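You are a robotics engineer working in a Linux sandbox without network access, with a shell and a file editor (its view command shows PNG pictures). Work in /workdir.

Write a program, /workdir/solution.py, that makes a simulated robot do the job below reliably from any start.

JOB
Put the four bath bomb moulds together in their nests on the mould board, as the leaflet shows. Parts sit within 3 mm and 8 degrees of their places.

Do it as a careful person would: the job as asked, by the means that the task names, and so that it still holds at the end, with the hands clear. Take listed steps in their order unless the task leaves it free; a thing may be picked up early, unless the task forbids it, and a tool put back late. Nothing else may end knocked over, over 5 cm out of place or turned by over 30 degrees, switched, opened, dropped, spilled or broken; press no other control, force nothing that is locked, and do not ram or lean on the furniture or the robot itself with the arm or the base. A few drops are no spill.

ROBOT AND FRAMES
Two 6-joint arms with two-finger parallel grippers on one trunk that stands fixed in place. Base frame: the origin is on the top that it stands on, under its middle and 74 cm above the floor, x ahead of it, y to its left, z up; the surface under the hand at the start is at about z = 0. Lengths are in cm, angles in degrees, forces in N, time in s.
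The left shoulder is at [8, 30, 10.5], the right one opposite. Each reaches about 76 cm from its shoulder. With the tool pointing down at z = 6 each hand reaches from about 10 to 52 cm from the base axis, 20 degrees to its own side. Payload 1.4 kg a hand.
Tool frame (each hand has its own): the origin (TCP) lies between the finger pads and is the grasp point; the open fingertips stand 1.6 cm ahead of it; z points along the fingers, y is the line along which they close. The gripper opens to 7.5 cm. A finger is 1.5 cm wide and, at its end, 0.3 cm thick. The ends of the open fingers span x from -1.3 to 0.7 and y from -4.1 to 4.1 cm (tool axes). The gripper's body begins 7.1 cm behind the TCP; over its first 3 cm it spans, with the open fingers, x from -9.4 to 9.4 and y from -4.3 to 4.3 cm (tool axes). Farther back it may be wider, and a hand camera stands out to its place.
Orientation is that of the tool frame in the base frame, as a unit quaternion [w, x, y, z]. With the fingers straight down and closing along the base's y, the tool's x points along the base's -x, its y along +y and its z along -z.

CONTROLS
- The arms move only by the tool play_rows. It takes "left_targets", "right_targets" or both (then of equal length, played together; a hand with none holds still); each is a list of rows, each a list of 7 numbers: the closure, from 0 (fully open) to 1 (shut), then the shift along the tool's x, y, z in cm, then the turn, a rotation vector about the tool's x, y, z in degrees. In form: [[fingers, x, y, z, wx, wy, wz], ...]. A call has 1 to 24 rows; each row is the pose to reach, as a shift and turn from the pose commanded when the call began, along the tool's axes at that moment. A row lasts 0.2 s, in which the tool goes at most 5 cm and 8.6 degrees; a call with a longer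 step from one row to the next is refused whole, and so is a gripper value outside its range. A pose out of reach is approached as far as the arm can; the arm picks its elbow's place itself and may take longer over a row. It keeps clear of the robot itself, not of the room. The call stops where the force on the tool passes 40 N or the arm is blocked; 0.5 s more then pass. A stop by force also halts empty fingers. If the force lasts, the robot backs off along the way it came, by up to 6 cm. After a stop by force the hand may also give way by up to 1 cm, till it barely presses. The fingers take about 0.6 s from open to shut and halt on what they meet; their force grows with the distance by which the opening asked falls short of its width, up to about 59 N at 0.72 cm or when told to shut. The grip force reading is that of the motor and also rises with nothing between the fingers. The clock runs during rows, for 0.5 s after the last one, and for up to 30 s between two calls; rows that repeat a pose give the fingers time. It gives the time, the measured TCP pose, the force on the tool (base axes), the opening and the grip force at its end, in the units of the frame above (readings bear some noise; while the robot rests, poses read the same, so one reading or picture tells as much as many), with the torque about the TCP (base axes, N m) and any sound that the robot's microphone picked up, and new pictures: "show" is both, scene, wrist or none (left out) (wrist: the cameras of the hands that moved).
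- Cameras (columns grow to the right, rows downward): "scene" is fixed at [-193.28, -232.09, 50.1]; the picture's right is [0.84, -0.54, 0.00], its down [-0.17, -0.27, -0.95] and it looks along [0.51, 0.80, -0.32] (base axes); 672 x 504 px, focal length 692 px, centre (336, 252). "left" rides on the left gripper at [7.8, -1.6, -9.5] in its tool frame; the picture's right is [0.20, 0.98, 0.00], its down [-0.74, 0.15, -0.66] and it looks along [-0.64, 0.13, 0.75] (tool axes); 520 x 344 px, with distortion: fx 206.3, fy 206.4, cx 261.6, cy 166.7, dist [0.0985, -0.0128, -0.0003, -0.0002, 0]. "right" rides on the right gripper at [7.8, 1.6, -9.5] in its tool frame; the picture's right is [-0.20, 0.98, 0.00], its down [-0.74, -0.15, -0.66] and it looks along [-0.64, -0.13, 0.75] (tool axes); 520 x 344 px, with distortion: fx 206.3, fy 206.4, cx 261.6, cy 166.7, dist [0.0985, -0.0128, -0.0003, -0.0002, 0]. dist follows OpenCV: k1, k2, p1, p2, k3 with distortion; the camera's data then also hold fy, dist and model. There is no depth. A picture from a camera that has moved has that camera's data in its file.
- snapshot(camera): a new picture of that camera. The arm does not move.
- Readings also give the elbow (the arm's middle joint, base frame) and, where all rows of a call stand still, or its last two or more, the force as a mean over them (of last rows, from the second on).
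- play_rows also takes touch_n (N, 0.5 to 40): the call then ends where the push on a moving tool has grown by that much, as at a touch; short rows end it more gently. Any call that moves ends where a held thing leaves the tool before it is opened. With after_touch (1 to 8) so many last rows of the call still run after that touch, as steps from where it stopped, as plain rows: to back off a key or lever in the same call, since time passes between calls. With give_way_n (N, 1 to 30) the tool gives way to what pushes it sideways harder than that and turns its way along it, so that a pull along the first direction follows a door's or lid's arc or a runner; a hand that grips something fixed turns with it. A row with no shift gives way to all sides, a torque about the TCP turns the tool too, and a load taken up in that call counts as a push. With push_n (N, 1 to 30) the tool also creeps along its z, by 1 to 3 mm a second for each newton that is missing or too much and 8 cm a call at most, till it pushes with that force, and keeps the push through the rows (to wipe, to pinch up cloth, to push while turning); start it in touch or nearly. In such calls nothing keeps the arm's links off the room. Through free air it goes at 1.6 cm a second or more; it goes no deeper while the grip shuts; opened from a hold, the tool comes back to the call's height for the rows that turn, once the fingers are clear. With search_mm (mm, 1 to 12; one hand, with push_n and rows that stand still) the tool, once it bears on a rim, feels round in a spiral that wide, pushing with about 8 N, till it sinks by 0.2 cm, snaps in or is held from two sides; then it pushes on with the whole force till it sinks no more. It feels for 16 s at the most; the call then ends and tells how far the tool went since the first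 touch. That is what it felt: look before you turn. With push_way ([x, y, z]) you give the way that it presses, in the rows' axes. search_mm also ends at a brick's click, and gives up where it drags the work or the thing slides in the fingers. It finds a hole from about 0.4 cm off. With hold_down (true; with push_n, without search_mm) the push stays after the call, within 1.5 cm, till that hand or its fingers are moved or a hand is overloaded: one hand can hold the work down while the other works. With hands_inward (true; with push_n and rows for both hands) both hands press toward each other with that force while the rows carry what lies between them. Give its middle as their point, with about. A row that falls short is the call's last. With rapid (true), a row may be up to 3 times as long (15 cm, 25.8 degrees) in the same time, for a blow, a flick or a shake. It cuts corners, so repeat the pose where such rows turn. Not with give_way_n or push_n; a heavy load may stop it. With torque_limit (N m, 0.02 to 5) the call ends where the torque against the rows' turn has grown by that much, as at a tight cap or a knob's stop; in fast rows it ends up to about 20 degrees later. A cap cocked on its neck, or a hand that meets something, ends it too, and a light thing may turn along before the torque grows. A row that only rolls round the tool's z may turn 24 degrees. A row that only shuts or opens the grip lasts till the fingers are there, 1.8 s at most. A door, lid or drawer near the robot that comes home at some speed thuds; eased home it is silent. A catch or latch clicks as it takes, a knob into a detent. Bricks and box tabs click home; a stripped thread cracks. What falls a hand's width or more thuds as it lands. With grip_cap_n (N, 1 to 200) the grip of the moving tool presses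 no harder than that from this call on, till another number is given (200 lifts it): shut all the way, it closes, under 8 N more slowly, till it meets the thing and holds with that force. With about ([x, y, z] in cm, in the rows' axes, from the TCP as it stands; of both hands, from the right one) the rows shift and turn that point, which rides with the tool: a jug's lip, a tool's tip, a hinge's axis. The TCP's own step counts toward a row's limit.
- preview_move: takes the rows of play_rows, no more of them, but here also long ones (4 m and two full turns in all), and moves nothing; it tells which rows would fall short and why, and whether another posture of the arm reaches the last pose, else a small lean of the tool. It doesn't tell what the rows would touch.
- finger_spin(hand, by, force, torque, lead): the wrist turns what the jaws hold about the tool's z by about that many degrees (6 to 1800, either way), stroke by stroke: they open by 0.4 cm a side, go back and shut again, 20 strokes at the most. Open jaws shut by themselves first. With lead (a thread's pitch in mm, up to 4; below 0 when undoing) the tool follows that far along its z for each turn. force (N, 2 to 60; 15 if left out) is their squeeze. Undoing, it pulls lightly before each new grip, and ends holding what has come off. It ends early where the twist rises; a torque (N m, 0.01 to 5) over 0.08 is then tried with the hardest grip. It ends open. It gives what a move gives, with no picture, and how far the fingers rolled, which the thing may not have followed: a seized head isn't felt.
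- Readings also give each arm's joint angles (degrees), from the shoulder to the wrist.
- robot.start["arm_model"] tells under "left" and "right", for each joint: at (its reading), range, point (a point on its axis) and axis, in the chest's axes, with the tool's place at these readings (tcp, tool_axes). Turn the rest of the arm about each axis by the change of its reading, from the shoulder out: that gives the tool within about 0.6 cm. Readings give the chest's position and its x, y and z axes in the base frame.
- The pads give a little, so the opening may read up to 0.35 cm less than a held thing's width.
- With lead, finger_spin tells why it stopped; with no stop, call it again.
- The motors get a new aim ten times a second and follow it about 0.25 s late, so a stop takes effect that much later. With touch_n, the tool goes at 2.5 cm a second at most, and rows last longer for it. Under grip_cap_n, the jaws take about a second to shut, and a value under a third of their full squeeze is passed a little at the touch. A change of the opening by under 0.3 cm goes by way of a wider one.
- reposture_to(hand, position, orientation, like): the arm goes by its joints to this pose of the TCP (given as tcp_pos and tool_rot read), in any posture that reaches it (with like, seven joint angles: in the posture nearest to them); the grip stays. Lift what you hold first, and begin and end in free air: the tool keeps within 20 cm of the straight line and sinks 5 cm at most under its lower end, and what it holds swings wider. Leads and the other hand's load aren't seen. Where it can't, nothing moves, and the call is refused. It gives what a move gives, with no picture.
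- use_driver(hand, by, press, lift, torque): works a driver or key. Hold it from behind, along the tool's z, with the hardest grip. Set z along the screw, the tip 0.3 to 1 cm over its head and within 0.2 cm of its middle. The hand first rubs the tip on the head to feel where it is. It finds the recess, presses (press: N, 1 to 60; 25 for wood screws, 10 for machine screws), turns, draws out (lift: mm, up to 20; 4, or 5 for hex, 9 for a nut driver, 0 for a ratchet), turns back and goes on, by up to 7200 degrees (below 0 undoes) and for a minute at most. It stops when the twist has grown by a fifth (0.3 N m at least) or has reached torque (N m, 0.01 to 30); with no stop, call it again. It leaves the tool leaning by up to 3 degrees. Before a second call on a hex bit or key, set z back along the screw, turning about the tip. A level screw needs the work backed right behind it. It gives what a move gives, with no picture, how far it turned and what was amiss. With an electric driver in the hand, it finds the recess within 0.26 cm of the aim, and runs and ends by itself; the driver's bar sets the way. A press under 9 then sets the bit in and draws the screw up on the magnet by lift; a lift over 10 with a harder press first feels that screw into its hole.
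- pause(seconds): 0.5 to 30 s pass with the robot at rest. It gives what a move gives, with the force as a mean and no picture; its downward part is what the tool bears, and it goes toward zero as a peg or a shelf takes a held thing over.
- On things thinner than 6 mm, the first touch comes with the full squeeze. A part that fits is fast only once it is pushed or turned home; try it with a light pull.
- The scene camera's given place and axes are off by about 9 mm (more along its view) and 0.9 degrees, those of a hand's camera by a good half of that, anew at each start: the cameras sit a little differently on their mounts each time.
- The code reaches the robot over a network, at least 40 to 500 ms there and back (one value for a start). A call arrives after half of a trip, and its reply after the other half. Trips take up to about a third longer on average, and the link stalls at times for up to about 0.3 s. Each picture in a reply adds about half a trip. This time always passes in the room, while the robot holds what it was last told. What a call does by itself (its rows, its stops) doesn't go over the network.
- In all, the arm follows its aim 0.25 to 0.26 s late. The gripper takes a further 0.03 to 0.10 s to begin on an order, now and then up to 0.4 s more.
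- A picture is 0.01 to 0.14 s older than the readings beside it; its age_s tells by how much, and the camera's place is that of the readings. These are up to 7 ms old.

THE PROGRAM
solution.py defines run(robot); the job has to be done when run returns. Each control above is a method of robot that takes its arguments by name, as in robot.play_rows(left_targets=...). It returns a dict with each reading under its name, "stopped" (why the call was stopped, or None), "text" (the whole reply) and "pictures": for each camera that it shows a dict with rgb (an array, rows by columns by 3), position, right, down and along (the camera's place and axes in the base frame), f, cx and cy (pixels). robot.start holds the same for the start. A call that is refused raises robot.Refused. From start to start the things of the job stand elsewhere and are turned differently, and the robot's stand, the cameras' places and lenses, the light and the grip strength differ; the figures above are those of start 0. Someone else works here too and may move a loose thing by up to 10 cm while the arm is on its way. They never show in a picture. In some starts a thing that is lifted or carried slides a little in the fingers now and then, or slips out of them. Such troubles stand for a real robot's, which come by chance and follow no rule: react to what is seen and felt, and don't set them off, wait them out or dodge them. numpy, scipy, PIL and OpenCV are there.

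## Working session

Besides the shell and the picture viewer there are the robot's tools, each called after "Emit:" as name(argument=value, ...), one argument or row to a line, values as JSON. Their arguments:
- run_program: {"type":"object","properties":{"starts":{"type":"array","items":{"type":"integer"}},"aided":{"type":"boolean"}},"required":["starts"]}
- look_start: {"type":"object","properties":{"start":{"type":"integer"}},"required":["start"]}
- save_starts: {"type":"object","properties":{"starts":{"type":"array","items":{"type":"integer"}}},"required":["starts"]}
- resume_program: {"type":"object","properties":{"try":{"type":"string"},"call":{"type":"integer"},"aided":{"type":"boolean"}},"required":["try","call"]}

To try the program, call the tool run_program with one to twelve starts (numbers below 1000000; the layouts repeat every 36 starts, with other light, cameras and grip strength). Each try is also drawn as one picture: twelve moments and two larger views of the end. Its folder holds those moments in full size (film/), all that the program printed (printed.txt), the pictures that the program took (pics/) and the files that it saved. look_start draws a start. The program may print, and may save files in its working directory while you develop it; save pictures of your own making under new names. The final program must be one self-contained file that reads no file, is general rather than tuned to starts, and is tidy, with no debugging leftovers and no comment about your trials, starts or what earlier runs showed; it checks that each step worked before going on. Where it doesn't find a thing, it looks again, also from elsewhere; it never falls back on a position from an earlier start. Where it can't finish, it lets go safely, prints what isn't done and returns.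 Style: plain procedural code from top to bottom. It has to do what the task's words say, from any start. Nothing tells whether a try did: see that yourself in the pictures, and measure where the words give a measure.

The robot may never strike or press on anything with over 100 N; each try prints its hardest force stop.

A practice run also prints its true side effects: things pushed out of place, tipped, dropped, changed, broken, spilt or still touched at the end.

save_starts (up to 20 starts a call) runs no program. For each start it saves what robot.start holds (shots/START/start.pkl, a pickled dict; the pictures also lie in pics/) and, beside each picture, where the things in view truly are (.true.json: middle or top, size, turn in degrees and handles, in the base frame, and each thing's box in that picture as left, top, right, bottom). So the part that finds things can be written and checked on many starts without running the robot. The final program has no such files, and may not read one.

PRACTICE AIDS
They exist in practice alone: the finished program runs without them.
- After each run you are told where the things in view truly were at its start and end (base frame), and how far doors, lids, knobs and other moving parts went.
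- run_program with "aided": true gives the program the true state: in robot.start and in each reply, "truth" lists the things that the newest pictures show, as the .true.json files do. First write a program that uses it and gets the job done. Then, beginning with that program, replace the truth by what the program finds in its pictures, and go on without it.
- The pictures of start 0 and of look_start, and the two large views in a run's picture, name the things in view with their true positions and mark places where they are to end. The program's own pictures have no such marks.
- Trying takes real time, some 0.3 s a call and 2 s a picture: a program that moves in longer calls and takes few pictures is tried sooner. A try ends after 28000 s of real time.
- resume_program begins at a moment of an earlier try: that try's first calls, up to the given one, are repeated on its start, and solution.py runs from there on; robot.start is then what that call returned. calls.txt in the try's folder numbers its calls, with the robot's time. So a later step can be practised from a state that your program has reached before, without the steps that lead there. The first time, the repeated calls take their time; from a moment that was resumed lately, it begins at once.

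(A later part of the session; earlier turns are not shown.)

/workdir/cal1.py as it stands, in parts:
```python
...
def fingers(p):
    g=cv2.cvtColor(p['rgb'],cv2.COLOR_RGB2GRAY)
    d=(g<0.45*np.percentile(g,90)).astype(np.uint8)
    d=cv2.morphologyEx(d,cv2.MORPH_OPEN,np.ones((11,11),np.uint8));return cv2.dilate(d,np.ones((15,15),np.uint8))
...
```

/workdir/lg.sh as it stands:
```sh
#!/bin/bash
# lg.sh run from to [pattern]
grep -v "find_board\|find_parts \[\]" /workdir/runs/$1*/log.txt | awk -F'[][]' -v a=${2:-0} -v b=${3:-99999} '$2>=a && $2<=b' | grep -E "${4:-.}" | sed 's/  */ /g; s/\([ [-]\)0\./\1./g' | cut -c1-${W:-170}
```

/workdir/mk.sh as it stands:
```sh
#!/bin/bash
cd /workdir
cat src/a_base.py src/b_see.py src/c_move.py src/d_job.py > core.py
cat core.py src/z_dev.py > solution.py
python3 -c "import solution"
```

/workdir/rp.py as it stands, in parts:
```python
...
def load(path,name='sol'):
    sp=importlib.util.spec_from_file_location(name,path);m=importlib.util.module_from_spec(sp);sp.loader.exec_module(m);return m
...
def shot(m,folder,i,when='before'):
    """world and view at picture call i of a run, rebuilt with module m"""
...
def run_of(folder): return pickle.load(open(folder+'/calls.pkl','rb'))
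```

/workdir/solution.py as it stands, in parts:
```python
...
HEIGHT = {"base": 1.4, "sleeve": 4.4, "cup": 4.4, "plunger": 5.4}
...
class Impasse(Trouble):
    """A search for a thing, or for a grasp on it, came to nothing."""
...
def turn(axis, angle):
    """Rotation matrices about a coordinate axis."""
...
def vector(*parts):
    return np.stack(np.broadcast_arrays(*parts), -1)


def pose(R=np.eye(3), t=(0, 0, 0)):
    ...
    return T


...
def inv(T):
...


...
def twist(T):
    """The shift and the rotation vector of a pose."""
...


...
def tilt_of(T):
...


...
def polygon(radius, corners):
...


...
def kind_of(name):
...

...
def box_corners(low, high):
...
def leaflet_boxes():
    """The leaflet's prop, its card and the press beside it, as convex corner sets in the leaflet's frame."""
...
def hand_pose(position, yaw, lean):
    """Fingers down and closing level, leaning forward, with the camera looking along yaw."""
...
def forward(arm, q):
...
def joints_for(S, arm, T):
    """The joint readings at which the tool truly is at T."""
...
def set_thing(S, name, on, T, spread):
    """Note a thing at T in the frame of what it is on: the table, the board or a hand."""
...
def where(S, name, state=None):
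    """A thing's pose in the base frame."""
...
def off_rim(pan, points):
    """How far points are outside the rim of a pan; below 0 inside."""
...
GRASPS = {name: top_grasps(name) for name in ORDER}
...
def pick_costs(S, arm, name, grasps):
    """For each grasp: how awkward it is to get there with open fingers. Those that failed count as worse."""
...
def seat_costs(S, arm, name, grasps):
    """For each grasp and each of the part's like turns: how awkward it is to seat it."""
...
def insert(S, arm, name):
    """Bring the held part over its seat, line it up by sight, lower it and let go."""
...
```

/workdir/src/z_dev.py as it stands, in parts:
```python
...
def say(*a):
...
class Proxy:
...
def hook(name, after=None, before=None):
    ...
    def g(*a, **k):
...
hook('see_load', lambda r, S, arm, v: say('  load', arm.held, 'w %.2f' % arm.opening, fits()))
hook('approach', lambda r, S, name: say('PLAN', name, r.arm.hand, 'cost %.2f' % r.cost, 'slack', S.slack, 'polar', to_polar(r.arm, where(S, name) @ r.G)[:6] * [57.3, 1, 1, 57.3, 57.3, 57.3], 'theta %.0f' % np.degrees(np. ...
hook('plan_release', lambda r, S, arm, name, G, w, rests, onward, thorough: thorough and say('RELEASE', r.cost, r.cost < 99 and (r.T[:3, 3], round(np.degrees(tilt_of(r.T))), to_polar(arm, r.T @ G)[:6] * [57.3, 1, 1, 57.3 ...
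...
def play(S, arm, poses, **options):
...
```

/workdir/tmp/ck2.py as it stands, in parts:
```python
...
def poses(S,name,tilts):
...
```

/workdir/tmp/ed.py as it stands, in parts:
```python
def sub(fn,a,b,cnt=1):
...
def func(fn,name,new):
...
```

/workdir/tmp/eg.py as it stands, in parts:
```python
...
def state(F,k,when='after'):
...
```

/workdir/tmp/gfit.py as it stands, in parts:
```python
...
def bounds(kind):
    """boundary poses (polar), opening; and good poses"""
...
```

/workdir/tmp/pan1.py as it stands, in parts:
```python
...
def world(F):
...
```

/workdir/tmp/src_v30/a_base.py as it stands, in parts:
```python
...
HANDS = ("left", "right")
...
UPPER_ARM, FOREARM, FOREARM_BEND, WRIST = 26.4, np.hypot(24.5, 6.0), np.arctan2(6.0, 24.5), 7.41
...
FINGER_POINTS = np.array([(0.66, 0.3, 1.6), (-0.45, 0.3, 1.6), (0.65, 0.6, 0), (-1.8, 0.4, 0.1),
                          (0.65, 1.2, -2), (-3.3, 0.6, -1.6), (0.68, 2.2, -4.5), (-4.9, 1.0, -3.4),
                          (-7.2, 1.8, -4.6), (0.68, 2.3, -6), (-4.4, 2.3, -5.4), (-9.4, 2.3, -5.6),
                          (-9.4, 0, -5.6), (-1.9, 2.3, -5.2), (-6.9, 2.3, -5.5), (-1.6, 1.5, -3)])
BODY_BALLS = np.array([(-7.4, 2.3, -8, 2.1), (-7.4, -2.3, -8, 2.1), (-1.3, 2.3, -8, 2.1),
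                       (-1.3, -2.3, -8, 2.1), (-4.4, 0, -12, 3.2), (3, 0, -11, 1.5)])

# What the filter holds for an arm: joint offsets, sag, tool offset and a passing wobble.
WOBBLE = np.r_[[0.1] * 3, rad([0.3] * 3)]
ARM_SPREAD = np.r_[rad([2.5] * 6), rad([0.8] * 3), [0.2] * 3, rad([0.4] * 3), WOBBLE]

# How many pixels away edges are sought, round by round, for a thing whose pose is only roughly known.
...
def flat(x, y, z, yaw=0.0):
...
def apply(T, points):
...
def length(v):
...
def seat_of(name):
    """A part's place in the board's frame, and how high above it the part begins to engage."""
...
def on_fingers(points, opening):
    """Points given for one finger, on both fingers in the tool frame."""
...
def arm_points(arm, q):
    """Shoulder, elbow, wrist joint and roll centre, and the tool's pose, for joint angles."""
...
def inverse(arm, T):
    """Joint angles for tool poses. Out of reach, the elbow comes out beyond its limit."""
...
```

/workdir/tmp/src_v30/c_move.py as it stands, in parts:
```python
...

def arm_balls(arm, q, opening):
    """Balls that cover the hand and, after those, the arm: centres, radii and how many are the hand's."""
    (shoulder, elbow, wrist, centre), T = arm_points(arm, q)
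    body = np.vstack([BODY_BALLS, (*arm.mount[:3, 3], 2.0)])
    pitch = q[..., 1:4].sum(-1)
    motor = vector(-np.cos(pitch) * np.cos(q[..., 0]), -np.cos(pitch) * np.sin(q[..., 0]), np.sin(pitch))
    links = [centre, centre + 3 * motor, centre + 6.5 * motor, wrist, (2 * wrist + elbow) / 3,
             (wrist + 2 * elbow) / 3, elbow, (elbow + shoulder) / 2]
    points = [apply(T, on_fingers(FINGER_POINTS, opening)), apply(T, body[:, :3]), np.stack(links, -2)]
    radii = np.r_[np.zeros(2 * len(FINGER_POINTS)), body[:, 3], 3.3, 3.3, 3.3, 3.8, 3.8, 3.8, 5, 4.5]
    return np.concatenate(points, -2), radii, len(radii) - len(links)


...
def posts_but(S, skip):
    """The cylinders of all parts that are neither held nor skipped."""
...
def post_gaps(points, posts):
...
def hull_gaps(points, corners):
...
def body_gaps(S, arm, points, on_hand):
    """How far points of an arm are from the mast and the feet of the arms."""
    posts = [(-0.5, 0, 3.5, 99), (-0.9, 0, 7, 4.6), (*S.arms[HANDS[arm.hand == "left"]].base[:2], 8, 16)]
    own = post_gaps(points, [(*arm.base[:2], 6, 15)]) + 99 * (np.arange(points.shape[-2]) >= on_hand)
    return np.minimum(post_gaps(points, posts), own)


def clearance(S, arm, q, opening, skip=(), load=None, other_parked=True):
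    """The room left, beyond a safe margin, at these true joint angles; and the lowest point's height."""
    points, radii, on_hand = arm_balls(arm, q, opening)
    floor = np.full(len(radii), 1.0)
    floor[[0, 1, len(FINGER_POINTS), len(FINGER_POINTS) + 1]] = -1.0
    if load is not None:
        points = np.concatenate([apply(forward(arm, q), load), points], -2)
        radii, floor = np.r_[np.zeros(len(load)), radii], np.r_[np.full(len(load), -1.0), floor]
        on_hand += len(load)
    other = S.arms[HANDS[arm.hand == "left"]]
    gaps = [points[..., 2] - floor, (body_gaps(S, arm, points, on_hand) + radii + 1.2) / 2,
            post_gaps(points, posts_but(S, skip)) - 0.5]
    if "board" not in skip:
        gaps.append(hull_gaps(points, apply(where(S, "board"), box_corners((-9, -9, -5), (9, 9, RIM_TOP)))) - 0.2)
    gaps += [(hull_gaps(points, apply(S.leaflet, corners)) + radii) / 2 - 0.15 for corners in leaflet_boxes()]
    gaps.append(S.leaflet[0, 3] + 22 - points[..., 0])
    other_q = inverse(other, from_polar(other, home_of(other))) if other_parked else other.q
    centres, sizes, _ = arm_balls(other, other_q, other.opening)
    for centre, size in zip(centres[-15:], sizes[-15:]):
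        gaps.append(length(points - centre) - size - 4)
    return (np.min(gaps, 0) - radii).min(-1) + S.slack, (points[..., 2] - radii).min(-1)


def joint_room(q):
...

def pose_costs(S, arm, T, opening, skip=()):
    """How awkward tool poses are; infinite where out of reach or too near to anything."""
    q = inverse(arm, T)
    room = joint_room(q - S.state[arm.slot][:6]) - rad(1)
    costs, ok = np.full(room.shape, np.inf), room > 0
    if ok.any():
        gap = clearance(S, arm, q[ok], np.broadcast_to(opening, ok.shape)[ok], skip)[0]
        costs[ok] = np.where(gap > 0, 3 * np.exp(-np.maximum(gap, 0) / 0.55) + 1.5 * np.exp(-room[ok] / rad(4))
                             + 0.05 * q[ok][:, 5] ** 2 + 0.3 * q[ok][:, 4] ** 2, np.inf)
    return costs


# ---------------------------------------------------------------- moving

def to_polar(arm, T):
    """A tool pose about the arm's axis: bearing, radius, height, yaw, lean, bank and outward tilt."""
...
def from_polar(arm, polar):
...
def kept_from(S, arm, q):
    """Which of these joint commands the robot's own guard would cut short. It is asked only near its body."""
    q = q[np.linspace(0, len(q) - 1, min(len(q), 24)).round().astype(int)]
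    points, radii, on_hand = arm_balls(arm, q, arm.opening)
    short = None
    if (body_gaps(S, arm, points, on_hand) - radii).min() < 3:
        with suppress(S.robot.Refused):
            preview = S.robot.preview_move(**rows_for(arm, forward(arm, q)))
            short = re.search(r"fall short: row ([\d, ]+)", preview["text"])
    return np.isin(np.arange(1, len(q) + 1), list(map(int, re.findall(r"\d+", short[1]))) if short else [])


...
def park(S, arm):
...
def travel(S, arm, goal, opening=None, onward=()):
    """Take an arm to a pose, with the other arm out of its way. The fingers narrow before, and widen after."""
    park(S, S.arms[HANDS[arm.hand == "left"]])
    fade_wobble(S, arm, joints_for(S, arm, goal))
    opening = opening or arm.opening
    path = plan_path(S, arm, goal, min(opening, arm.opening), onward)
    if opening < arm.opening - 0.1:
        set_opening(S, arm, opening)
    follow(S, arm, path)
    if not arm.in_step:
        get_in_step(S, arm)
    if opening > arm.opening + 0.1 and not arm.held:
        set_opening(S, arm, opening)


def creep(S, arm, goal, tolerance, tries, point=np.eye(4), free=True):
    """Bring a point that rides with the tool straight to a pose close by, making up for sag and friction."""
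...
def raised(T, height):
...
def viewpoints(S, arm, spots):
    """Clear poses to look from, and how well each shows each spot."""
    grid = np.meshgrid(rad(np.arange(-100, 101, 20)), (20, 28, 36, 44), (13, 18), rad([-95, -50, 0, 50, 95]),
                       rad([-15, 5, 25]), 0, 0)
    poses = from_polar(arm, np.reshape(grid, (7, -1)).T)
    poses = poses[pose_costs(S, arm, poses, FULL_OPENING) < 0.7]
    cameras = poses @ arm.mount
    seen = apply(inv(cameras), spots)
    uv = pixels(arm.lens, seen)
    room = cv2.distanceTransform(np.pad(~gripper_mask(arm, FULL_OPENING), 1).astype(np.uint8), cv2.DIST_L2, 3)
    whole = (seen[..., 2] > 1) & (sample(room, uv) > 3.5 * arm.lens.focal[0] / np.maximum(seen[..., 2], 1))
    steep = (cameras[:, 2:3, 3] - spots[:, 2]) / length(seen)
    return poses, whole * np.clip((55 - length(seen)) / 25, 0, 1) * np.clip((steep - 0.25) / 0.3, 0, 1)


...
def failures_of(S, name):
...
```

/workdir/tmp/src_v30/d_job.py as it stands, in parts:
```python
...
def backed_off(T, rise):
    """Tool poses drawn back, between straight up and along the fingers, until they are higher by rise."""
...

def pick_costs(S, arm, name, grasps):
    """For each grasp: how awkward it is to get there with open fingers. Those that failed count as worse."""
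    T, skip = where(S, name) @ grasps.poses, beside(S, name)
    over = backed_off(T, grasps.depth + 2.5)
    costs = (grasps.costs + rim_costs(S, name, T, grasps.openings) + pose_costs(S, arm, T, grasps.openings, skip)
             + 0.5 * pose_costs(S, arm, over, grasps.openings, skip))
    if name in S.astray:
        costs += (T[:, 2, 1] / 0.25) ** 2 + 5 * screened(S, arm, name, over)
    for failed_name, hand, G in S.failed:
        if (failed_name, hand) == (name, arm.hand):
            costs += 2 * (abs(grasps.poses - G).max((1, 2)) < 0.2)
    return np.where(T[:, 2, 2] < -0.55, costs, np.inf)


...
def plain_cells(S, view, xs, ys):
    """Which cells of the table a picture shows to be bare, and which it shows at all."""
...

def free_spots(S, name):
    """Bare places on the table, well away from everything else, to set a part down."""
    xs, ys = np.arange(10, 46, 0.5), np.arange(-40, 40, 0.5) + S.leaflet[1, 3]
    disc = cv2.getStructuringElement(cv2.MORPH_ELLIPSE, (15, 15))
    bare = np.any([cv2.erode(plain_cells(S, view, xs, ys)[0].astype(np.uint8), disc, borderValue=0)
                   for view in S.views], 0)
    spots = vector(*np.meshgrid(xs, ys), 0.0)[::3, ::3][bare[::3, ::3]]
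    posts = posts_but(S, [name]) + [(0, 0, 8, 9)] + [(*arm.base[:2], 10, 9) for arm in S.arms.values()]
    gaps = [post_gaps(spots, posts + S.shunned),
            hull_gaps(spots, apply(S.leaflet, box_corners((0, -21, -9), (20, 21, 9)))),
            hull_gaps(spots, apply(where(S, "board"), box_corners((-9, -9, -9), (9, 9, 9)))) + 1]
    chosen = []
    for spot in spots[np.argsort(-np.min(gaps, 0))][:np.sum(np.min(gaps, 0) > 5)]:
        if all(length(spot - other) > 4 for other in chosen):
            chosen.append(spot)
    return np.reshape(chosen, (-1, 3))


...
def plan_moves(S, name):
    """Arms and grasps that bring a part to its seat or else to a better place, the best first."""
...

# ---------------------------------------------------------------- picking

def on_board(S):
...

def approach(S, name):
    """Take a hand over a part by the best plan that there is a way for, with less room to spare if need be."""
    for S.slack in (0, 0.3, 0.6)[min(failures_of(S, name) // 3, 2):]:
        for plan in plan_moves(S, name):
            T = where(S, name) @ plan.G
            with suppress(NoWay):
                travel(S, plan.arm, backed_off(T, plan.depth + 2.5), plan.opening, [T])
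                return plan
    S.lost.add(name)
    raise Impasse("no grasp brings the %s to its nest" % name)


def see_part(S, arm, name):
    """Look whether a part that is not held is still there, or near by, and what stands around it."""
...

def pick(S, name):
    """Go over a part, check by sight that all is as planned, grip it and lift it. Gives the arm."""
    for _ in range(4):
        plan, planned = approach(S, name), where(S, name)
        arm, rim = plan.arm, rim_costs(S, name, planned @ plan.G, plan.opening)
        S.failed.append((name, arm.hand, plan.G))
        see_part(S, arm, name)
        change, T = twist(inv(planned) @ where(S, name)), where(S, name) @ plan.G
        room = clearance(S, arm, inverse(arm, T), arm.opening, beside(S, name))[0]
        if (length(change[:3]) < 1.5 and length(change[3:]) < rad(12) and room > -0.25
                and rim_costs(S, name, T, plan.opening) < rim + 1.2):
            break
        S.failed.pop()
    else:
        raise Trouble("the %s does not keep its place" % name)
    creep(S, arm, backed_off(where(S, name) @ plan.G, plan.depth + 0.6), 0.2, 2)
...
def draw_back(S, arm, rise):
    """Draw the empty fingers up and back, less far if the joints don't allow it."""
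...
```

```bash
cd /workdir/tmp; export OMP_NUM_THREADS=1 OPENBLAS_NUM_THREADS=1; cat > p31.py <<'E'
from ed import *
sub('a_base.py',"""                       (-1.3, -2.3, -8, 2.1), (-4.4, 0, -12, 3.2), (3, 0, -11, 1.5)])
""","""                       (-1.3, -2.3, -8, 2.1), (-4.4, 0, -12, 3.2), (3, 0, -11, 1.5)])

# The robot's own guard keeps these wider balls about the hand off the mast, the arms' feet and the upper arm.
GUARD_BALLS = np.array([(x, y, -5.8, 3.9) for x in (-7.4, -0.8) for y in (-4.6, 4.6)] + [(-4.4, 0, -12, 5.2)])
GUARD_MAST = [(-0.4, 0, 4.4, 3.3), (-0.4, 0, 2.1, 8.3), (-0.4, 0, 0, 99)]
""")
sub('c_move.py',"""def clearance(S,""",'''def guard_gaps(S, arm, q, opening):
    """About how far a hand is from where the robot's guard would stop it, at these joint readings."""
    (shoulder, elbow, _, _), T = arm_points(arm, q)
    balls = np.vstack([GUARD_BALLS, (*arm.mount[:3, 3] + (0.6, 0, -1.7), 3.45)])
    points = np.concatenate([apply(T, on_fingers(FINGER_POINTS[:8], opening)), apply(T, balls[:, :3])], -2)
    posts = [(*other_than(S, arm).base[:2], 3.9, 11)] + GUARD_MAST
    posts += [(*each.base[:2] + (0, y), 2.7, 5.1) for each in S.arms.values() for y in (-7.1, -3.5, 0, 3.5, 7.1)]
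    way, off = (elbow - shoulder)[..., None, :] / UPPER_ARM, points - shoulder[..., None, :]
    upper_arm = length(off - way * np.maximum((off * way).sum(-1, keepdims=True), -0.3)) - 2.95
    return (np.minimum(post_gaps(points, posts), upper_arm) - np.r_[[2.0] * 16, balls[:, 3]]).min(-1)


def clearance(S,''')
sub('c_move.py','''def arm_balls(''','''def other_than(S, arm):
    return S.arms[HANDS[arm.hand == "left"]]


def arm_balls(''')
sub('c_move.py','(*S.arms[HANDS[arm.hand == "left"]].base[:2], 8, 16)','(*other_than(S, arm).base[:2], 8, 16)')
sub('c_move.py','    other = S.arms[HANDS[arm.hand == "left"]]\n','    other = other_than(S, arm)\n')
sub('c_move.py','park(S, S.arms[HANDS[arm.hand == "left"]])','park(S, other_than(S, arm))')
func('c_move.py','pose_costs','''
def pose_costs(S, arm, T, opening, skip=()):
    """How awkward tool poses are; infinite where out of reach or too near to anything."""
    q, offsets = inverse(arm, T), S.state[arm.slot][:6]
    room = joint_room(q - offsets) - rad(1)
    costs, ok = np.full(room.shape, np.inf), room > 0
    if ok.any():
        q, opening = q[ok], np.broadcast_to(opening, ok.shape)[ok]
        gap = np.minimum(clearance(S, arm, q, opening, skip)[0], guard_gaps(S, arm, q - offsets, opening) + S.slack)
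        costs[ok] = np.where(gap > 0, 3 * np.exp(-np.maximum(gap, 0) / 0.55) + 1.5 * np.exp(-room[ok] / rad(4))
                             + 0.05 * q[:, 5] ** 2 + 0.3 * q[:, 4] ** 2, np.inf)
    return costs
''')
sub('c_move.py','''    points, radii, on_hand = arm_balls(arm, q, arm.opening)
    short = None
    if (body_gaps(S, arm, points, on_hand) - radii).min() < 3:
''','''    points, radii, on_hand = arm_balls(arm, q, arm.opening)
    short = None
    if min((body_gaps(S, arm, points, on_hand) - radii).min(), guard_gaps(S, arm, q, arm.opening).min()) < 3:
''')
E
python3 p31.py; cd ..; ./mk.sh; cp tmp/core_v30.py solution.py; cat > tmp/cmp.py <<'E'
import sys; sys.path.insert(0,'/workdir')
import numpy as np, core as m, lay, rp, time
o=rp.load('/workdir/tmp/core_v30.py')
import g5,pickle
B,O,*_=g5.bounds('own'); q=m.inverse(g5.arm,m.from_polar(g5.arm,B)); print(np.percentile(m.guard_gaps(g5.S,g5.arm,q,O),[1,5,50,95,99]))
tt={m:0,o:0}
for s in range(36):
    S,T=lay.world(s); S.pans=[S.leaflet@m.flat(*at,0) for at in m.PAN_PLACES]
    for n in m.ORDER:
        if n not in S.things: continue
        res=[]
        for mod in (o,m):
            t=time.process_time(); g=m.GRASPS[n]; best=(np.inf,'',0); pk=np.inf
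            for h,arm in S.arms.items():
                p=mod.pick_costs(S,arm,n,g); pk=min(pk,p.min()); c=p+mod.seat_costs(S,arm,n,g.poses).min(1)
                if c.min()<best[0]: best=(c.min(),h,c.argmin())
            res.append((best,pk)); tt[mod]+=time.process_time()-t
        if res[1][0][0]-res[0][0][0]>1 or res[1][1]-res[0][1]>1: print(s,n,m.where(S,n)[:2,3].round(),'direct %.1f -> %.1f, pick %.1f -> %.1f'%(res[0][0][0],res[1][0][0],res[0][1],res[1][1]))
        m.set_thing(S,n,'board',m.seat_of(n)[0],(0,0,0,0))
print(list(tt.values()))
E
time python3 tmp/cmp.py 2>&1 | grep -v Warn
```

```text
[-0.87 -0.58 -0.03  0.6   1.53]
3 heart sleeve [ 14. -24.] direct 5.5 -> 7.9, pick 3.7 -> 4.0
6 heart base [17. 34.] direct 1.7 -> 6.3, pick 1.3 -> 2.5
8 heart plunger [ 16. -25.] direct 1.5 -> 3.0, pick 0.7 -> 1.1
9 heart base [15. 32.] direct 6.6 -> 9.9, pick 3.5 -> 6.1
13 heart base [16. 32.] direct 5.6 -> inf, pick 1.4 -> 2.2
22 heart sleeve [ 19. -37.] direct 1.0 -> 2.2, pick 0.4 -> 0.4
25 star sleeve [15. 32.] direct 3.5 -> 4.7, pick 3.2 -> 4.4
26 heart sleeve [ 12. -43.] direct 1.6 -> 3.8, pick 0.4 -> 0.4
32 round cup [16. 29.] direct 1.9 -> 3.4, pick 1.6 -> 2.6
[265.2440702370001, 225.27846630499994]
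real	8m19.026s
user	7m46.222s
sys	0m31.922s
```

```bash
cd /workdir/tmp; export OMP_NUM_THREADS=1 OPENBLAS_NUM_THREADS=1; cat > p32.py <<'E'
from ed import *
sub('c_move.py','''        gap = np.minimum(clearance(S, arm, q, opening, skip)[0], guard_gaps(S, arm, q - offsets, opening) + S.slack)
''','''        guard = guard_gaps(S, arm, q - offsets, opening) + 0.5 + S.slack
        gap = np.minimum(clearance(S, arm, q, opening, skip)[0], guard)
''')
sub('c_move.py','np.meshgrid(rad(np.arange(-100, 101, 20)),','np.meshgrid(rad(np.arange(-100, 81, 20)) * np.sign(arm.base[1]),')
func('d_job.py','free_spots','''
def bare_spots(S, xs, ys, radius):
    """On a grid with cells of 0.5 cm, the places that some picture shows to be bare all round."""
    disc = cv2.getStructuringElement(cv2.MORPH_ELLIPSE, (int(4 * radius) + 1,) * 2)
    bare = np.any([cv2.erode(plain_cells(S, view, xs, ys)[0].astype(np.uint8), disc, borderValue=0)
                   for view in S.views], 0)
    return vector(*np.meshgrid(xs, ys), 0.0)[::3, ::3][bare[::3, ::3]]


def free_spots(S, name):
    """Bare places on the table, well away from everything else, to set a part down."""
    spots = bare_spots(S, np.arange(10, 46, 0.5), np.arange(-40, 40, 0.5) + S.leaflet[1, 3], 3.5)
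    posts = posts_but(S, [name]) + [(0, 0, 8, 9)] + [(*arm.base[:2], 10, 9) for arm in S.arms.values()]
    gaps = [post_gaps(spots, posts + S.shunned),
            hull_gaps(spots, apply(S.leaflet, box_corners((0, -21, -9), (20, 21, 9)))),
            hull_gaps(spots, apply(where(S, "board"), box_corners((-9, -9, -9), (9, 9, 9)))) + 1]
    chosen = []
    for spot in spots[np.argsort(-np.min(gaps, 0))][:np.sum(np.min(gaps, 0) > 5)]:
        if all(length(spot - other) > 4 for other in chosen):
            chosen.append(spot)
    return np.reshape(chosen, (-1, 3))
''')
sub('d_job.py','''# ---------------------------------------------------------------- picking
''','''def rake_touches(name):
    """Tool poses in a part's frame at which shut fingertips touch its top or reach into its mouth, and their costs."""
    kind = kind_of(name)
    reach, depth = {"base": (1.2, 0), "plunger": (0.5, 0)}.get(kind, (0.6, 0.9))
    spots = np.c_[np.vstack([(0, 0), polygon(reach, 5) @ turn(2, -np.pi / 2)[:2, :2]]), np.zeros(6)]
    grid = np.meshgrid(rad(np.arange(0, 360, 15)), rad([-42, -28, -14, 0, 14, 28, 42]), rad([-40, -20, 0, 20, 40]))
    yaw, lean, bank = np.reshape(grid, (3, -1))
    G = hand_pose((0, 0, 0), yaw, lean) @ pose(turn(0, bank))
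    tips = apply(G, FINGER_POINTS[:2] * (1, 0, 1))
    lowest = tips[np.arange(len(G)), tips[..., 2].argmin(1)]
    G = pose(t=spots[:, None] + (0, 0, HEIGHT[kind] - depth) - lowest) @ G
    return G.reshape(-1, 4, 4), (length(spots)[:, None] + (lean / rad(35)) ** 2 + (bank / rad(30)) ** 2).ravel()


def rake_shifts(S, name):
    """Short clear slides over the table that leave a part where it can be gripped: (cost, shift), the best first."""
    T, grasps, steps = where(S, name), GRASPS[name], np.arange(-12, 12.1, 0.5)
    start = T[:3, 3] * (1, 1, 0)
    shifts = np.vstack([np.c_[polygon(far, 16), np.zeros(16)] for far in (3, 5.5, 8)])
    ways = start + np.linspace(0, 1, 9)[:, None] * shifts[:, None]
    gaps = [post_gaps(ways, posts_but(S, [name])), *(abs(off_rim(pan, ways)) for pan in S.pans),
            post_gaps(ways, GUARD_MAST + [(*arm.base[:2], 4, 9) for arm in S.arms.values()]),
            hull_gaps(ways, apply(where(S, "board"), box_corners((-9, -9, -9), (9, 9, 9)))),
            *(hull_gaps(ways + (0, 0, 2), apply(S.leaflet, corners)) for corners in leaflet_boxes())]
    shifts = shifts[np.all([gap > np.minimum(gap[:, :1], 2.7) - 0.2 for gap in gaps], (0, 2))]
    ends = pose(t=shifts)[:, None] @ T @ grasps.poses[::5]
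    costs = np.min([grasps.costs[::5] + pose_costs(S, arm, ends, grasps.openings[::5], [name])
                    for arm in S.arms.values()], (0, 2)) + 0.1 * length(shifts)
    bare = bare_spots(S, start[0] + steps, start[1] + steps, 2.5)
    costs += np.minimum(length(start + shifts[:, None] - bare).min(1, initial=9), 3)
    return [(costs[k], shifts[k]) for k in np.argsort(costs)[:10] if costs[k] < np.inf]


def plan_rakes(S, name):
    """Arms, touches and shifts that slide an upright part out of a tight place, the best first."""
    touches, awkward = rake_touches(name)
    shifts, plans = rake_shifts(S, name), []
    for arm in S.arms.values():
        T = where(S, name) @ touches
        costs = awkward + failure_costs(S, arm, name, touches) + pose_costs(S, arm, T, 0, [name])
        best = np.argsort(costs)[:150]
        costs = costs[best] + 0.5 * pose_costs(S, arm, backed_off(T[best], 3), 0, [name])
        for cost, shift in shifts:
            totals = cost + costs + 0.5 * pose_costs(S, arm, pose(t=shift) @ T[best], 0, [name])
            plans += [Record(cost=totals[k], arm=arm, G=touches[best[k]], shift=shift) for k in np.argsort(totals)[:4]]
    return sorted((plan for plan in plans if plan.cost < np.inf), key=lambda plan: plan.cost)


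# ---------------------------------------------------------------- picking
''')
sub('d_job.py','''    for failed_name, hand, G in S.failed:
        if (failed_name, hand) == (name, arm.hand):
            costs += 2 * (abs(grasps.poses - G).max((1, 2)) < 0.2)
    return np.where(T[:, 2, 2] < -0.55, costs, np.inf)
''','''    return np.where(T[:, 2, 2] < -0.55, costs + failure_costs(S, arm, name, grasps.poses), np.inf)
''')
sub('d_job.py','''def pick_costs(S, arm, name, grasps):
    """For each grasp: how awkward it is to get there with open fingers. Those that failed count as worse."""
''','''def failure_costs(S, arm, name, poses):
    """Tool poses in a part's frame count as worse each time that one like them has failed."""
    return sum(2 * (abs(poses - G).max((1, 2)) < 0.2) for *tried, G in S.failed if tried == [name, arm.hand])


def pick_costs(S, arm, name, grasps):
    """For each grasp: how awkward it is to get there with open fingers."""
''')
func('d_job.py','approach','''
def approach(S, name):
    """Take a hand over a part by the best plan that there is a way for, if any, with less room to spare if need be."""
    for S.slack in (0, 0.3, 0.6)[min(failures_of(S, name) // 3, 2):]:
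        for plan in plan_moves(S, name):
            T = where(S, name) @ plan.G
            with suppress(NoWay):
                travel(S, plan.arm, backed_off(T, plan.depth + 2.5), plan.opening, [T])
                return plan
    return None
''')
sub('d_job.py','''def pick(S, name):''','''def rake(S, name):
    """Slide a part that no grasp gets at to a better place, with shut fingers pressed on it or hooked into it."""
    upright = S.things[name].on == "table" and tilt_of(where(S, name)) < rad(15)
    for plan in plan_rakes(S, name) if upright else ():
        arm, T = plan.arm, where(S, name) @ plan.G
        with suppress(NoWay):
            travel(S, arm, backed_off(T, 3), 0.1, [raised(T, -0.6), pose(t=plan.shift) @ raised(T, -0.6)])
            break
    else:
        S.lost.add(name)
        raise Impasse("no grasp brings the %s to its nest" % name)
    S.failed.append((name, arm.hand, plan.G))
    see_part(S, arm, name)
    if length(twist(inv(T) @ where(S, name) @ plan.G) * [1, 1, 1, 5, 5, 5]) > 1.5:
        return
    T = where(S, name) @ plan.G
    creep(S, arm, backed_off(T, 1.3), 0.15, 3)
    creep(S, arm, raised(T, -0.6), 0, 1, free=False)
    slide = pose(t=np.linspace(0, 1, 14)[1:, None] * plan.shift) @ raised(T, -0.6)
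    play(S, arm, forward(arm, joints_for(S, arm, slide) + arm.sag))
    set_thing(S, name, "table", pose(t=plan.shift) @ where(S, name), (1.5, 0.1, 0.1, 20))
    draw_back(S, arm, 5)
    see_part(S, arm, name)


def pick(S, name):''')
sub('d_job.py','''        plan, planned = approach(S, name), where(S, name)
''','''        plan, planned = approach(S, name), where(S, name)
        if plan is None:
            rake(S, name)
            continue
''')
sub('z_dev.py',"hook('approach', lambda r, S, name: say(","hook('plan_rakes', lambda r, S, name: say('RAKES', name, len(r), [(round(p.cost, 1), p.arm.hand, p.shift[:2], to_polar(p.arm, where(S, name) @ p.G)[:6] * [57.3, 1, 1, 57.3, 57.3, 57.3]) for p in r[:2]]))\nhook('approach', lambda r, S, name: r and say(")
E
python3 p32.py; cd ..; ./mk.sh; cp tmp/core_v30.py solution.py; cat > tmp/rk.py <<'E'
import sys; sys.path.insert(0,'/workdir')
import numpy as np, core as m, rp, time
np.set_printoptions(precision=1,suppress=True,linewidth=200)
for F,c,n in (('033_start193',111,'heart base'),('032_start187',None,'heart base'),('033_start196',83,'heart base')):
    F='/workdir/runs/'+F; D=rp.run_of(F); ks=sorted(D['shots'])
    if c is None: c=[k for k in ks if k>86 and 'heart base' in D['shots'][k]['after']['things'] and D['shots'][k]['after']['things']['heart base']['T'][0,3]<13][0]
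    views=[rp.shot(m,F,k,'after')[1] for k in ks if k<=c]
    S,v=rp.shot(m,F,c,'after'); S.views=views; S.slack=.6
    print(F,c,m.where(S,n)[:3,3]); t=time.process_time()
    print('grasps',[(round(p.cost,1),p.arm.hand,p.direct) for p in m.plan_moves(S,n)][:3],time.process_time()-t); t=time.process_time()
    print([(round(c,1),s[:2]) for c,s in m.rake_shifts(S,n)][:5])
    for p in m.plan_rakes(S,n)[:6]:
        T=m.where(S,n)@p.G
        print('  %.1f'%p.cost,p.arm.hand,p.shift[:2],m.to_polar(p.arm,T)[:6]*[57.3,1,1,57.3,57.3,57.3],'guard %.1f'%m.guard_gaps(S,p.arm,m.joints_for(S,p.arm,T),0))
    print(time.process_time()-t)
E
python3 tmp/rk.py
```

```text
/workdir/runs/033_start193 111 [12.1 25.5  0.1]
grasps [] 1.1771797880000006
[(np.float64(2.6), array([3.1, 7.4])), (np.float64(2.7), array([-3.1, -7.4])), (np.float64(3.0), array([5.7, 5.7])), (np.float64(3.2), array([3.9, 3.9])), (np.float64(3.3), array([5.1, 2.1]))]
  4.6 left [3.1 7.4] [-35.    8.2   3.   75.1 -28.   20. ] guard -0.1
  4.6 left [3.1 7.4] [-33.9   7.7   3.1  58.9 -28.   -0. ] guard -0.2
  4.7 left [5.7 5.7] [-34.3   7.8   3.1  44.4 -28.   -0. ] guard 0.8
  4.7 left [5.7 5.7] [-33.9   7.7   3.1  58.9 -28.   -0. ] guard -0.2
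  4.9 left [3.9 3.9] [-33.9   7.7   3.1  58.9 -28.   -0. ] guard -0.2
  4.9 left [5.1 2.1] [-34.3   7.8   3.1  44.4 -28.   -0. ] guard 0.8
2.1105829719999996
/workdir/runs/032_start187 114 [10.6 32.9  0.3]
grasps [] 1.2133638420000006
[(np.float64(1.5), array([7.4, 3.1])), (np.float64(1.5), array([ 7.4, -3.1])), (np.float64(2.6), array([8., 0.])), (np.float64(2.7), array([5.7, 5.7])), (np.float64(2.8), array([3.1, 7.4]))]
  4.8 left [7.4 3.1] [ 32.    7.3   3.2  52.9 -28.   20. ] guard -0.1
  5.0 left [7.4 3.1] [ 34.6   5.8   3.3  35.4 -28.   -0. ] guard -0.9
  5.0 left [7.4 3.1] [ 41.8   6.5   3.2  43.1 -28.   20. ] guard -0.2
  5.2 left [ 7.4 -3.1] [ 33.4   7.3   3.2 -53.4 -28.  -20. ] guard -0.4
  5.3 left [7.4 3.1] [ 30.8   7.3   3.2  39.2 -28.   20. ] guard 0.6
  5.4 left [ 7.4 -3.1] [ 28.    6.7   3.3  12.  -14.   20. ] guard -0.2
1.9277945499999998
/workdir/runs/033_start196 83 [4.8 4.4 0.4]
grasps [(np.float64(2.9), 'right', True), (np.float64(3.6), 'right', True), (np.float64(3.7), 'right', True)] 1.5297145099999998
[(np.float64(1.1), array([ 7.4, -3.1])), (np.float64(1.1), array([7.4, 3.1])), (np.float64(1.1), array([3.1, 7.4])), (np.float64(1.2), array([1.1, 2.8])), (np.float64(1.2), array([2.8, 1.1]))]
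  1.8 right [7.4 3.1] [ 90.9  34.5   3.4 -85.7   0.   -0. ] guard 0.7
  1.8 right [3.1 7.4] [ 90.9  34.5   3.4 -85.7   0.   -0. ] guard 0.7
  1.9 right [ 7.4 -3.1] [ 90.9  34.5   3.4 -85.7   0.   -0. ] guard 0.7
  1.9 right [1.1 2.8] [ 90.9  34.5   3.4 -85.7   0.   -0. ] guard 0.7
  1.9 right [7.4 3.1] [  90.9   34.3    3.4 -100.7    0.    -0. ] guard -0.1
  2.0 right [2.8 1.1] [ 90.9  34.5   3.4 -85.7   0.   -0. ] guard 0.7
2.285286621999999
```

```bash
cd /workdir; sed -n 108,115p runs/033_start193/calls.txt | cut -c1-150; sed -n 112,117p runs/032_start187/calls.txt | cut -c1-150; python3 - <<'E'
import pickle
for F,c in (('033_start193',111),('032_start187',114)):
    D=pickle.load(open('/workdir/runs/%s/calls.pkl'%F,'rb')); print(D['calls'][c-1][0],D['calls'][c-1][2]['time'])
E
sed -i "s/^RESUME = .*/RESUME = ('033_start193', 111, [])/; s/^DROPS, SEED, LATE, LIMIT = .*/DROPS, SEED, LATE, LIMIT = 0, 0, False, 90/" src/z_dev.py; ./mk.sh
```

```text
108 242.0 s play_rows
109 242.9 s play_rows
110 246.2 s play_rows
111 247.1 s play_rows
112 249.8 s preview_move
113 250.0 s preview_move
114 255.1 s play_rows
115 256.4 s preview_move
112 229.6 s play_rows
113 230.7 s play_rows
114 231.7 s play_rows
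115 235.3 s play_rows
116 236.2 s play_rows
117 242.6 s play_rows
play_rows 247.1
play_rows 231.7
```

Emit:
resume_program(
  try="033_start193",
  call=111,
  aided=true,
)

```text
start 193: the program ran to its end; ended at 380 s after 90 calls; force stops 0; side effects: m star sleeve is still touched; picture: runs/036_start193/film.png
truly, at the start (base frame, cm): mould board middle [33.4, 11.0, 0.9], turned -90.0 degrees; heart mould base middle [15.5, 32.3, 0.7], turned -168.0 degrees; heart mould plunger middle [17.9, 3.6, 2.7], turned -84.0 degrees; star mould base middle [37.1, -13.6, 1.1], turned -161.0 degrees; star mould sleeve middle [17.9, 21.6, 2.2], turned 12.0 degrees; star mould plunger middle [39.5, 29.9, 3.1], turned 0.0 degrees; round mould cup middle [50.2, 37.4, 2.2], turned -138.0 degrees; round mould plunger middle [30.1, -12.8, 3.1], turned 78.0 degrees; hexagon mould cup middle [53.2, -15.9, 2.2], turned -17.0 degrees; hexagon mould plunger middle [17.1, 13.1, 2.7], turned 134.0 degrees; sleeve pan middle [32.4, 34.5, 0.6], turned -90.0 degrees; plunger pan middle [32.4, -12.5, 0.6], turned -90.0 degrees; mould leaflet middle [52.9, 11.0, 13.3], turned -90.0 degrees; blue air hose middle [27.6, 65.5, 1.5]; red air hose middle [24.1, 65.0, 1.1]; blue hose plug middle [37.2, 69.5, 4.5], turned -90.0 degrees
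truly, at the end (base frame, cm): mould board middle [33.4, 11.0, 0.9], turned -90.0 degrees; heart mould base middle [37.5, 15.3, 1.9], turned -91.0 degrees; heart mould plunger middle [17.9, 3.6, 2.7], turned -84.0 degrees; star mould base middle [37.8, 6.6, 1.9], turned -161.0 degrees; star mould sleeve middle [37.7, 6.9, 4.1], turned -18.0 degrees; star mould plunger middle [39.5, 29.9, 3.1], turned 0.0 degrees; round mould cup middle [50.2, 37.4, 2.2], turned -138.0 degrees; round mould plunger middle [30.1, -12.8, 3.1], turned 78.0 degrees; hexagon mould cup middle [53.2, -15.9, 2.2], turned -17.0 degrees; hexagon mould plunger middle [17.1, 13.1, 2.7], turned 134.0 degrees; mould leaflet middle [52.9, 11.0, 13.3], turned -90.0 degrees; plunger pan middle [32.4, -12.5, 0.6], turned -90.0 degrees; sleeve pan middle [32.4, 34.5, 0.6], turned -90.0 degrees
^^^^^^^^^^^^^^
  File "solution.py", line 1342, in stand
    return play(S, arm, forward(arm, arm.aim)[None], **options)
  File "solution.py", line 2515, in play
    return _play(S, arm, poses, **options)
  File "solution.py", line 1319, in play
    reply = S.robot.play_rows(**rows_for(arm, poses), **options)
  File "solution.py", line 2382, in call
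    raise ValueError('limit')
ValueError: limit

[8] MOVED heart mould base [13.1, 25.3, 0.7] -169.0 -> [12.1, 25.1, 0.7] -168.0 0
[9] MOVED heart mould base [12.1, 25.1, 0.7] -168.0 -> [14.5, 31.3, 0.7] -168.0 0
done 2 calls 90 real 174 cpu 18
```

```bash
cd /workdir; export OMP_NUM_THREADS=1 OPENBLAS_NUM_THREADS=1; W=230 ./lg.sh 036_start193 0 30;  python3 tmp/cl.py 036_start193 2 14 'heart mould base'; sed -i "s/^RESUME = .*/RESUME = ('032_start187', 114, [])/; s/^DROPS, SEED, LATE, LIMIT = .*/DROPS, SEED, LATE, LIMIT = 0, 0, False, 70/" src/z_dev.py; ./mk.sh
```

```text
[0] RAKES heart base 68 [(np.float64(4.6), 'left', array([3.06, 7.39]), array([-35.01, 8.16, 3. , 75.06, -28. , 20. ])), (np.float64(4.6), 'left', array([3.06, 7.39]), array([-33.9 , 7.73, 3.09, 58.95, -28. , -. ]))]
[4] find_parts [('heab', array([12.08, 25.5 , -.01]), 'err [-1.02 .2 -.01 -.69]')] s1 heab 64/76 | s3 heab 66/80
[4] find_parts ['stas'] 
[8] MOVED heart mould base [13.1, 25.3, .7] -169.0 -> [12.1, 25.1, .7] -168.0 0
[9] MOVED heart mould base [12.1, 25.1, .7] -168.0 -> [14.5, 31.3, .7] -168.0 0
[12] find_parts [('heab', array([13.61, 31.5 , -.06]), 'err [-.99 .1 -.06 -.61]')] s1 heab 75/90 | s2 heab 75/88
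[15] PLAN heart base left cost 8.54 slack 0 polar [ 10.52 8.43 2.2 48.87 -20. -.01] theta 20 direct False
[16] find_parts [('heab', array([13.63, 31.49, -.07]), 'err [-.97 .09 -.07 -.24]')] s1 heab 73/89 | s0 heab 73/91
[19] obs err [-.97 .08 -.05 -.28] s1 heab 73/86
[26] load heart base w 4.08 s1 heab 56/89 | s2 heab 57/89
[26] RELEASE 2.374348564094819 (array([26.53, 35.42, .66]), 12, array([14.07, 21.77, 2.64, 66.11, -8.7 , 1.59]))
[29] load heart base w 4.08 s1 heab 57/96 | s0 heab 57/84
[30] carry h .49 miss [-.1 -.12 -.15] F [.6, -.3, -.1] 
2 l 1 want 0.10 [22.17, 17.02, 12.73] 0.0 [-0.1, 0.3, 0.4]  [([13.1, 25.3, 0.7], -169.0, 0)]
3 l 16 want 0.10 [14.57, 25.56, 5.6] 0.0 [0.1, -0.6, -0.3]  [([13.1, 25.3, 0.7], -169.0, 0)]
4 l 1 want 0.10 [14.57, 25.54, 5.6] 0.0 [-0.3, 0.4, 1.0] wrist [([13.1, 25.3, 0.7], -169.0, 0)]
5 preview_move
6 l 6 want 0.10 [13.6, 25.35, 3.63] 0.0 [0.2, 0.3, 0.3]  [([13.1, 25.3, 0.7], -169.0, 0)]
7 preview_move
8 l 5 want 0.10 [12.41, 25.22, 2.72] 0.0 [0.6, 0.6, 5.7]  [([12.1, 25.1, 0.7], -168.0, 0)]
9 l 13 want 0.10 [15.06, 32.16, 2.73] 0.0 [-3.0, -1.0, 2.8]  [([14.5, 31.3, 0.7], -168.0, 0)]
10 preview_move
11 l 10 want 0.10 [17.39, 32.32, 7.79] 0.0 [0.4, 1.2, -1.6]  [([14.6, 31.4, 0.7], -169.0, 0)]
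12 l 1 want 0.10 [17.39, 32.32, 7.79] 0.0 [-0.6, 0.1, -1.3] wrist [([14.6, 31.4, 0.7], -169.0, 0)]
13 preview_move
14 l 9 want 0.10 [15.24, 32.63, 5.23] 0.0 [0.6, -0.2, 0.1]  [([14.6, 31.4, 0.7], -169.0, 0)]
```

Emit:
resume_program(
  try="032_start187",
  call=114,
  aided=true,
)

```text
start 187: the program ran to its end; ended at 328 s after 70 calls; force stops 0; side effects: none; picture: runs/037_start187/film.png
truly, at the start (base frame, cm): mould board middle [32.9, 1.9, 0.9], turned -93.0 degrees; heart mould sleeve middle [11.2, -12.2, 2.2], turned -143.0 degrees; heart mould plunger middle [37.9, -15.6, 3.1], turned -140.0 degrees; star mould base middle [30.7, -16.9, 1.1], turned 170.0 degrees; star mould sleeve middle [26.0, 39.2, 2.2], turned 4.0 degrees; round mould cup middle [38.0, 31.3, 2.6], turned -90.0 degrees; round mould plunger middle [13.1, 0.7, 2.7], turned -175.0 degrees; hexagon mould cup middle [21.8, -39.6, 2.2], turned -113.0 degrees; red air hose middle [24.1, 55.0, 1.1]; blue air hose middle [27.6, 55.5, 1.5]; blue hose plug middle [37.2, 51.5, 4.5], turned -90.0 degrees; red hose plug middle [37.2, 46.0, 4.5], turned -90.0 degrees; plunger pan middle [32.4, -22.5, 0.6], turned -90.0 degrees; yellow hose plug middle [37.2, 68.5, 4.5], turned -90.0 degrees; yellow air hose middle [26.4, 72.5, 1.4]; sleeve pan middle [32.4, 24.5, 0.6], turned -90.0 degrees
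truly, at the end (base frame, cm): mould board middle [32.9, 1.9, 0.9], turned -93.0 degrees; heart mould base middle [10.4, 32.6, 0.7], turned 161.0 degrees; heart mould sleeve middle [11.2, -12.2, 2.2], turned -143.0 degrees; heart mould plunger middle [37.9, -15.6, 3.1], turned -140.0 degrees; star mould sleeve middle [26.0, 39.2, 2.2], turned 4.0 degrees; round mould cup middle [38.0, 31.3, 2.6], turned -90.0 degrees; round mould plunger middle [13.1, 0.7, 2.7], turned -175.0 degrees; hexagon mould cup middle [21.8, -39.6, 2.2], turned -113.0 degrees; sleeve pan middle [32.4, 24.5, 0.6], turned -90.0 degrees; red air hose middle [24.1, 55.0, 1.1]; red hose plug middle [37.2, 46.0, 4.5], turned -90.0 degrees; blue air hose middle [27.6, 55.5, 1.5]; blue hose plug middle [37.2, 51.5, 4.5], turned -90.0 degrees; plunger pan middle [32.4, -22.5, 0.6], turned -90.0 degrees; blue hose plug middle [37.2, 59.5, 4.5], turned -90.0 degrees; red hose plug middle [37.2, 64.0, 4.5], turned -90.0 degrees
heart base: lost sight of the heart base
^^^^^^^^^^^^^^
  File "solution.py", line 1342, in stand
    return play(S, arm, forward(arm, arm.aim)[None], **options)
  File "solution.py", line 2515, in play
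    return _play(S, arm, poses, **options)
  File "solution.py", line 1319, in play
    reply = S.robot.play_rows(**rows_for(arm, poses), **options)
  File "solution.py", line 2382, in call
    raise ValueError('limit')
ValueError: limit


done 1 calls 70 real 128 cpu 22
```

```bash
cd /workdir; export OMP_NUM_THREADS=1 OPENBLAS_NUM_THREADS=1; W=230 ./lg.sh 037_start187 0 70 | head -50;  python3 tmp/v.py 037_start187 'heart base' 500 3 0-70
```

```text
[0] SEARCH
[2] find_parts ['rouc'] 
[2] stray [11.33 31.9 2. ] reach 26 area 12 whole .68
[4] stray [11.02 33.48 2. ] reach 25 area 16 whole 1.00
[7] stray [11.22 31.56 2. ] reach 29 area 12 whole 1.00
[9] stray [ 9.76 33.89 2. ] reach 27 area 13 whole 1.00
[13] stray [10.83 31.03 2. ] reach 34 area 5 whole 1.00
[13] STANCE True 4 4 0 61/320 t1 61/320 t1 60/316 t3 ('table', array([10.53, 33.06, .88]), array([ .01, -.02, 1. ]), 1) truth {'centre': [10.4, 32.6, .7], 'yaw': 161.0, 'tilt': 0}
[13] RAKES heart base 40 [(np.float64(4.8), 'left', array([5.66, 5.66]), array([ 31.28, 6.06, 3.11, 39.5 , -27.26, 20.97])), (np.float64(4.9), 'left', array([7.39, 3.06]), array([ 33.03, 7.3 , 3.12, 52.64, -27.07, 20.72]))]
[14] GUARD [22 23] 24
[15] GUARD [22] 24
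[16] GUARD [22] 24
[17] GUARD [22] 24
[18] GUARD [22] 24
[19] GUARD [22] 24
[20] GUARD [22] 24
[21] GUARD [ 2 3 22] 24
[22] GUARD [22] 24
[23] GUARD [22] 24
[24] GUARD [22] 24
[25] GUARD [22] 24
[26] GUARD [19 20 21 22] 24
[27] GUARD [21 22 23] 24
[28] GUARD [23] 24
[29] GUARD [22 23] 24
[34] obs NONE err [ .12 .47 .18 -.67] s0 heab 71/26 | s0 heab 71/25
[34] TROUBLE Lost('heart base') 5 ['assemble', 'advance', 'pick', 'rake', 'see_part']
[35] GUARD [5 6 7] 8
[35] SEARCH
[40] find_parts ['heab', 'stas'] 
[40] RAKES heart base 40 [(np.float64(4.6), 'left', array([7.39, 3.06]), array([ 34.74, 5.81, 3.37, 35.22, -27.4 , .85])), (np.float64(4.7), 'left', array([5.66, 5.66]), array([ 30.29, 6.1 , 3.27, 39.67, -27.4 , 20.85]))]
[41] GUARD [21 22 23] 24
[42] GUARD [16 17 18 19] 20
[43] GUARD [16 17] 19
[44] GUARD [21 22] 24
[45] GUARD [21 22] 24
[46] GUARD [21 22] 24
[47] GUARD [21 22] 24
[48] GUARD [21 22] 24
[49] GUARD [21 22] 24
[50] GUARD [22] 24
[51] GUARD [21 22] 24
[52] GUARD [22] 24
[53] GUARD [22] 24
[54] GUARD [21 22] 24
[55] GUARD [16 17 18 19] 20
[56] GUARD [21 22 23] 24
[57] GUARD [18 19] 20
[58] GUARD [16 17] 19
[59] GUARD [21 22 23] 24
```

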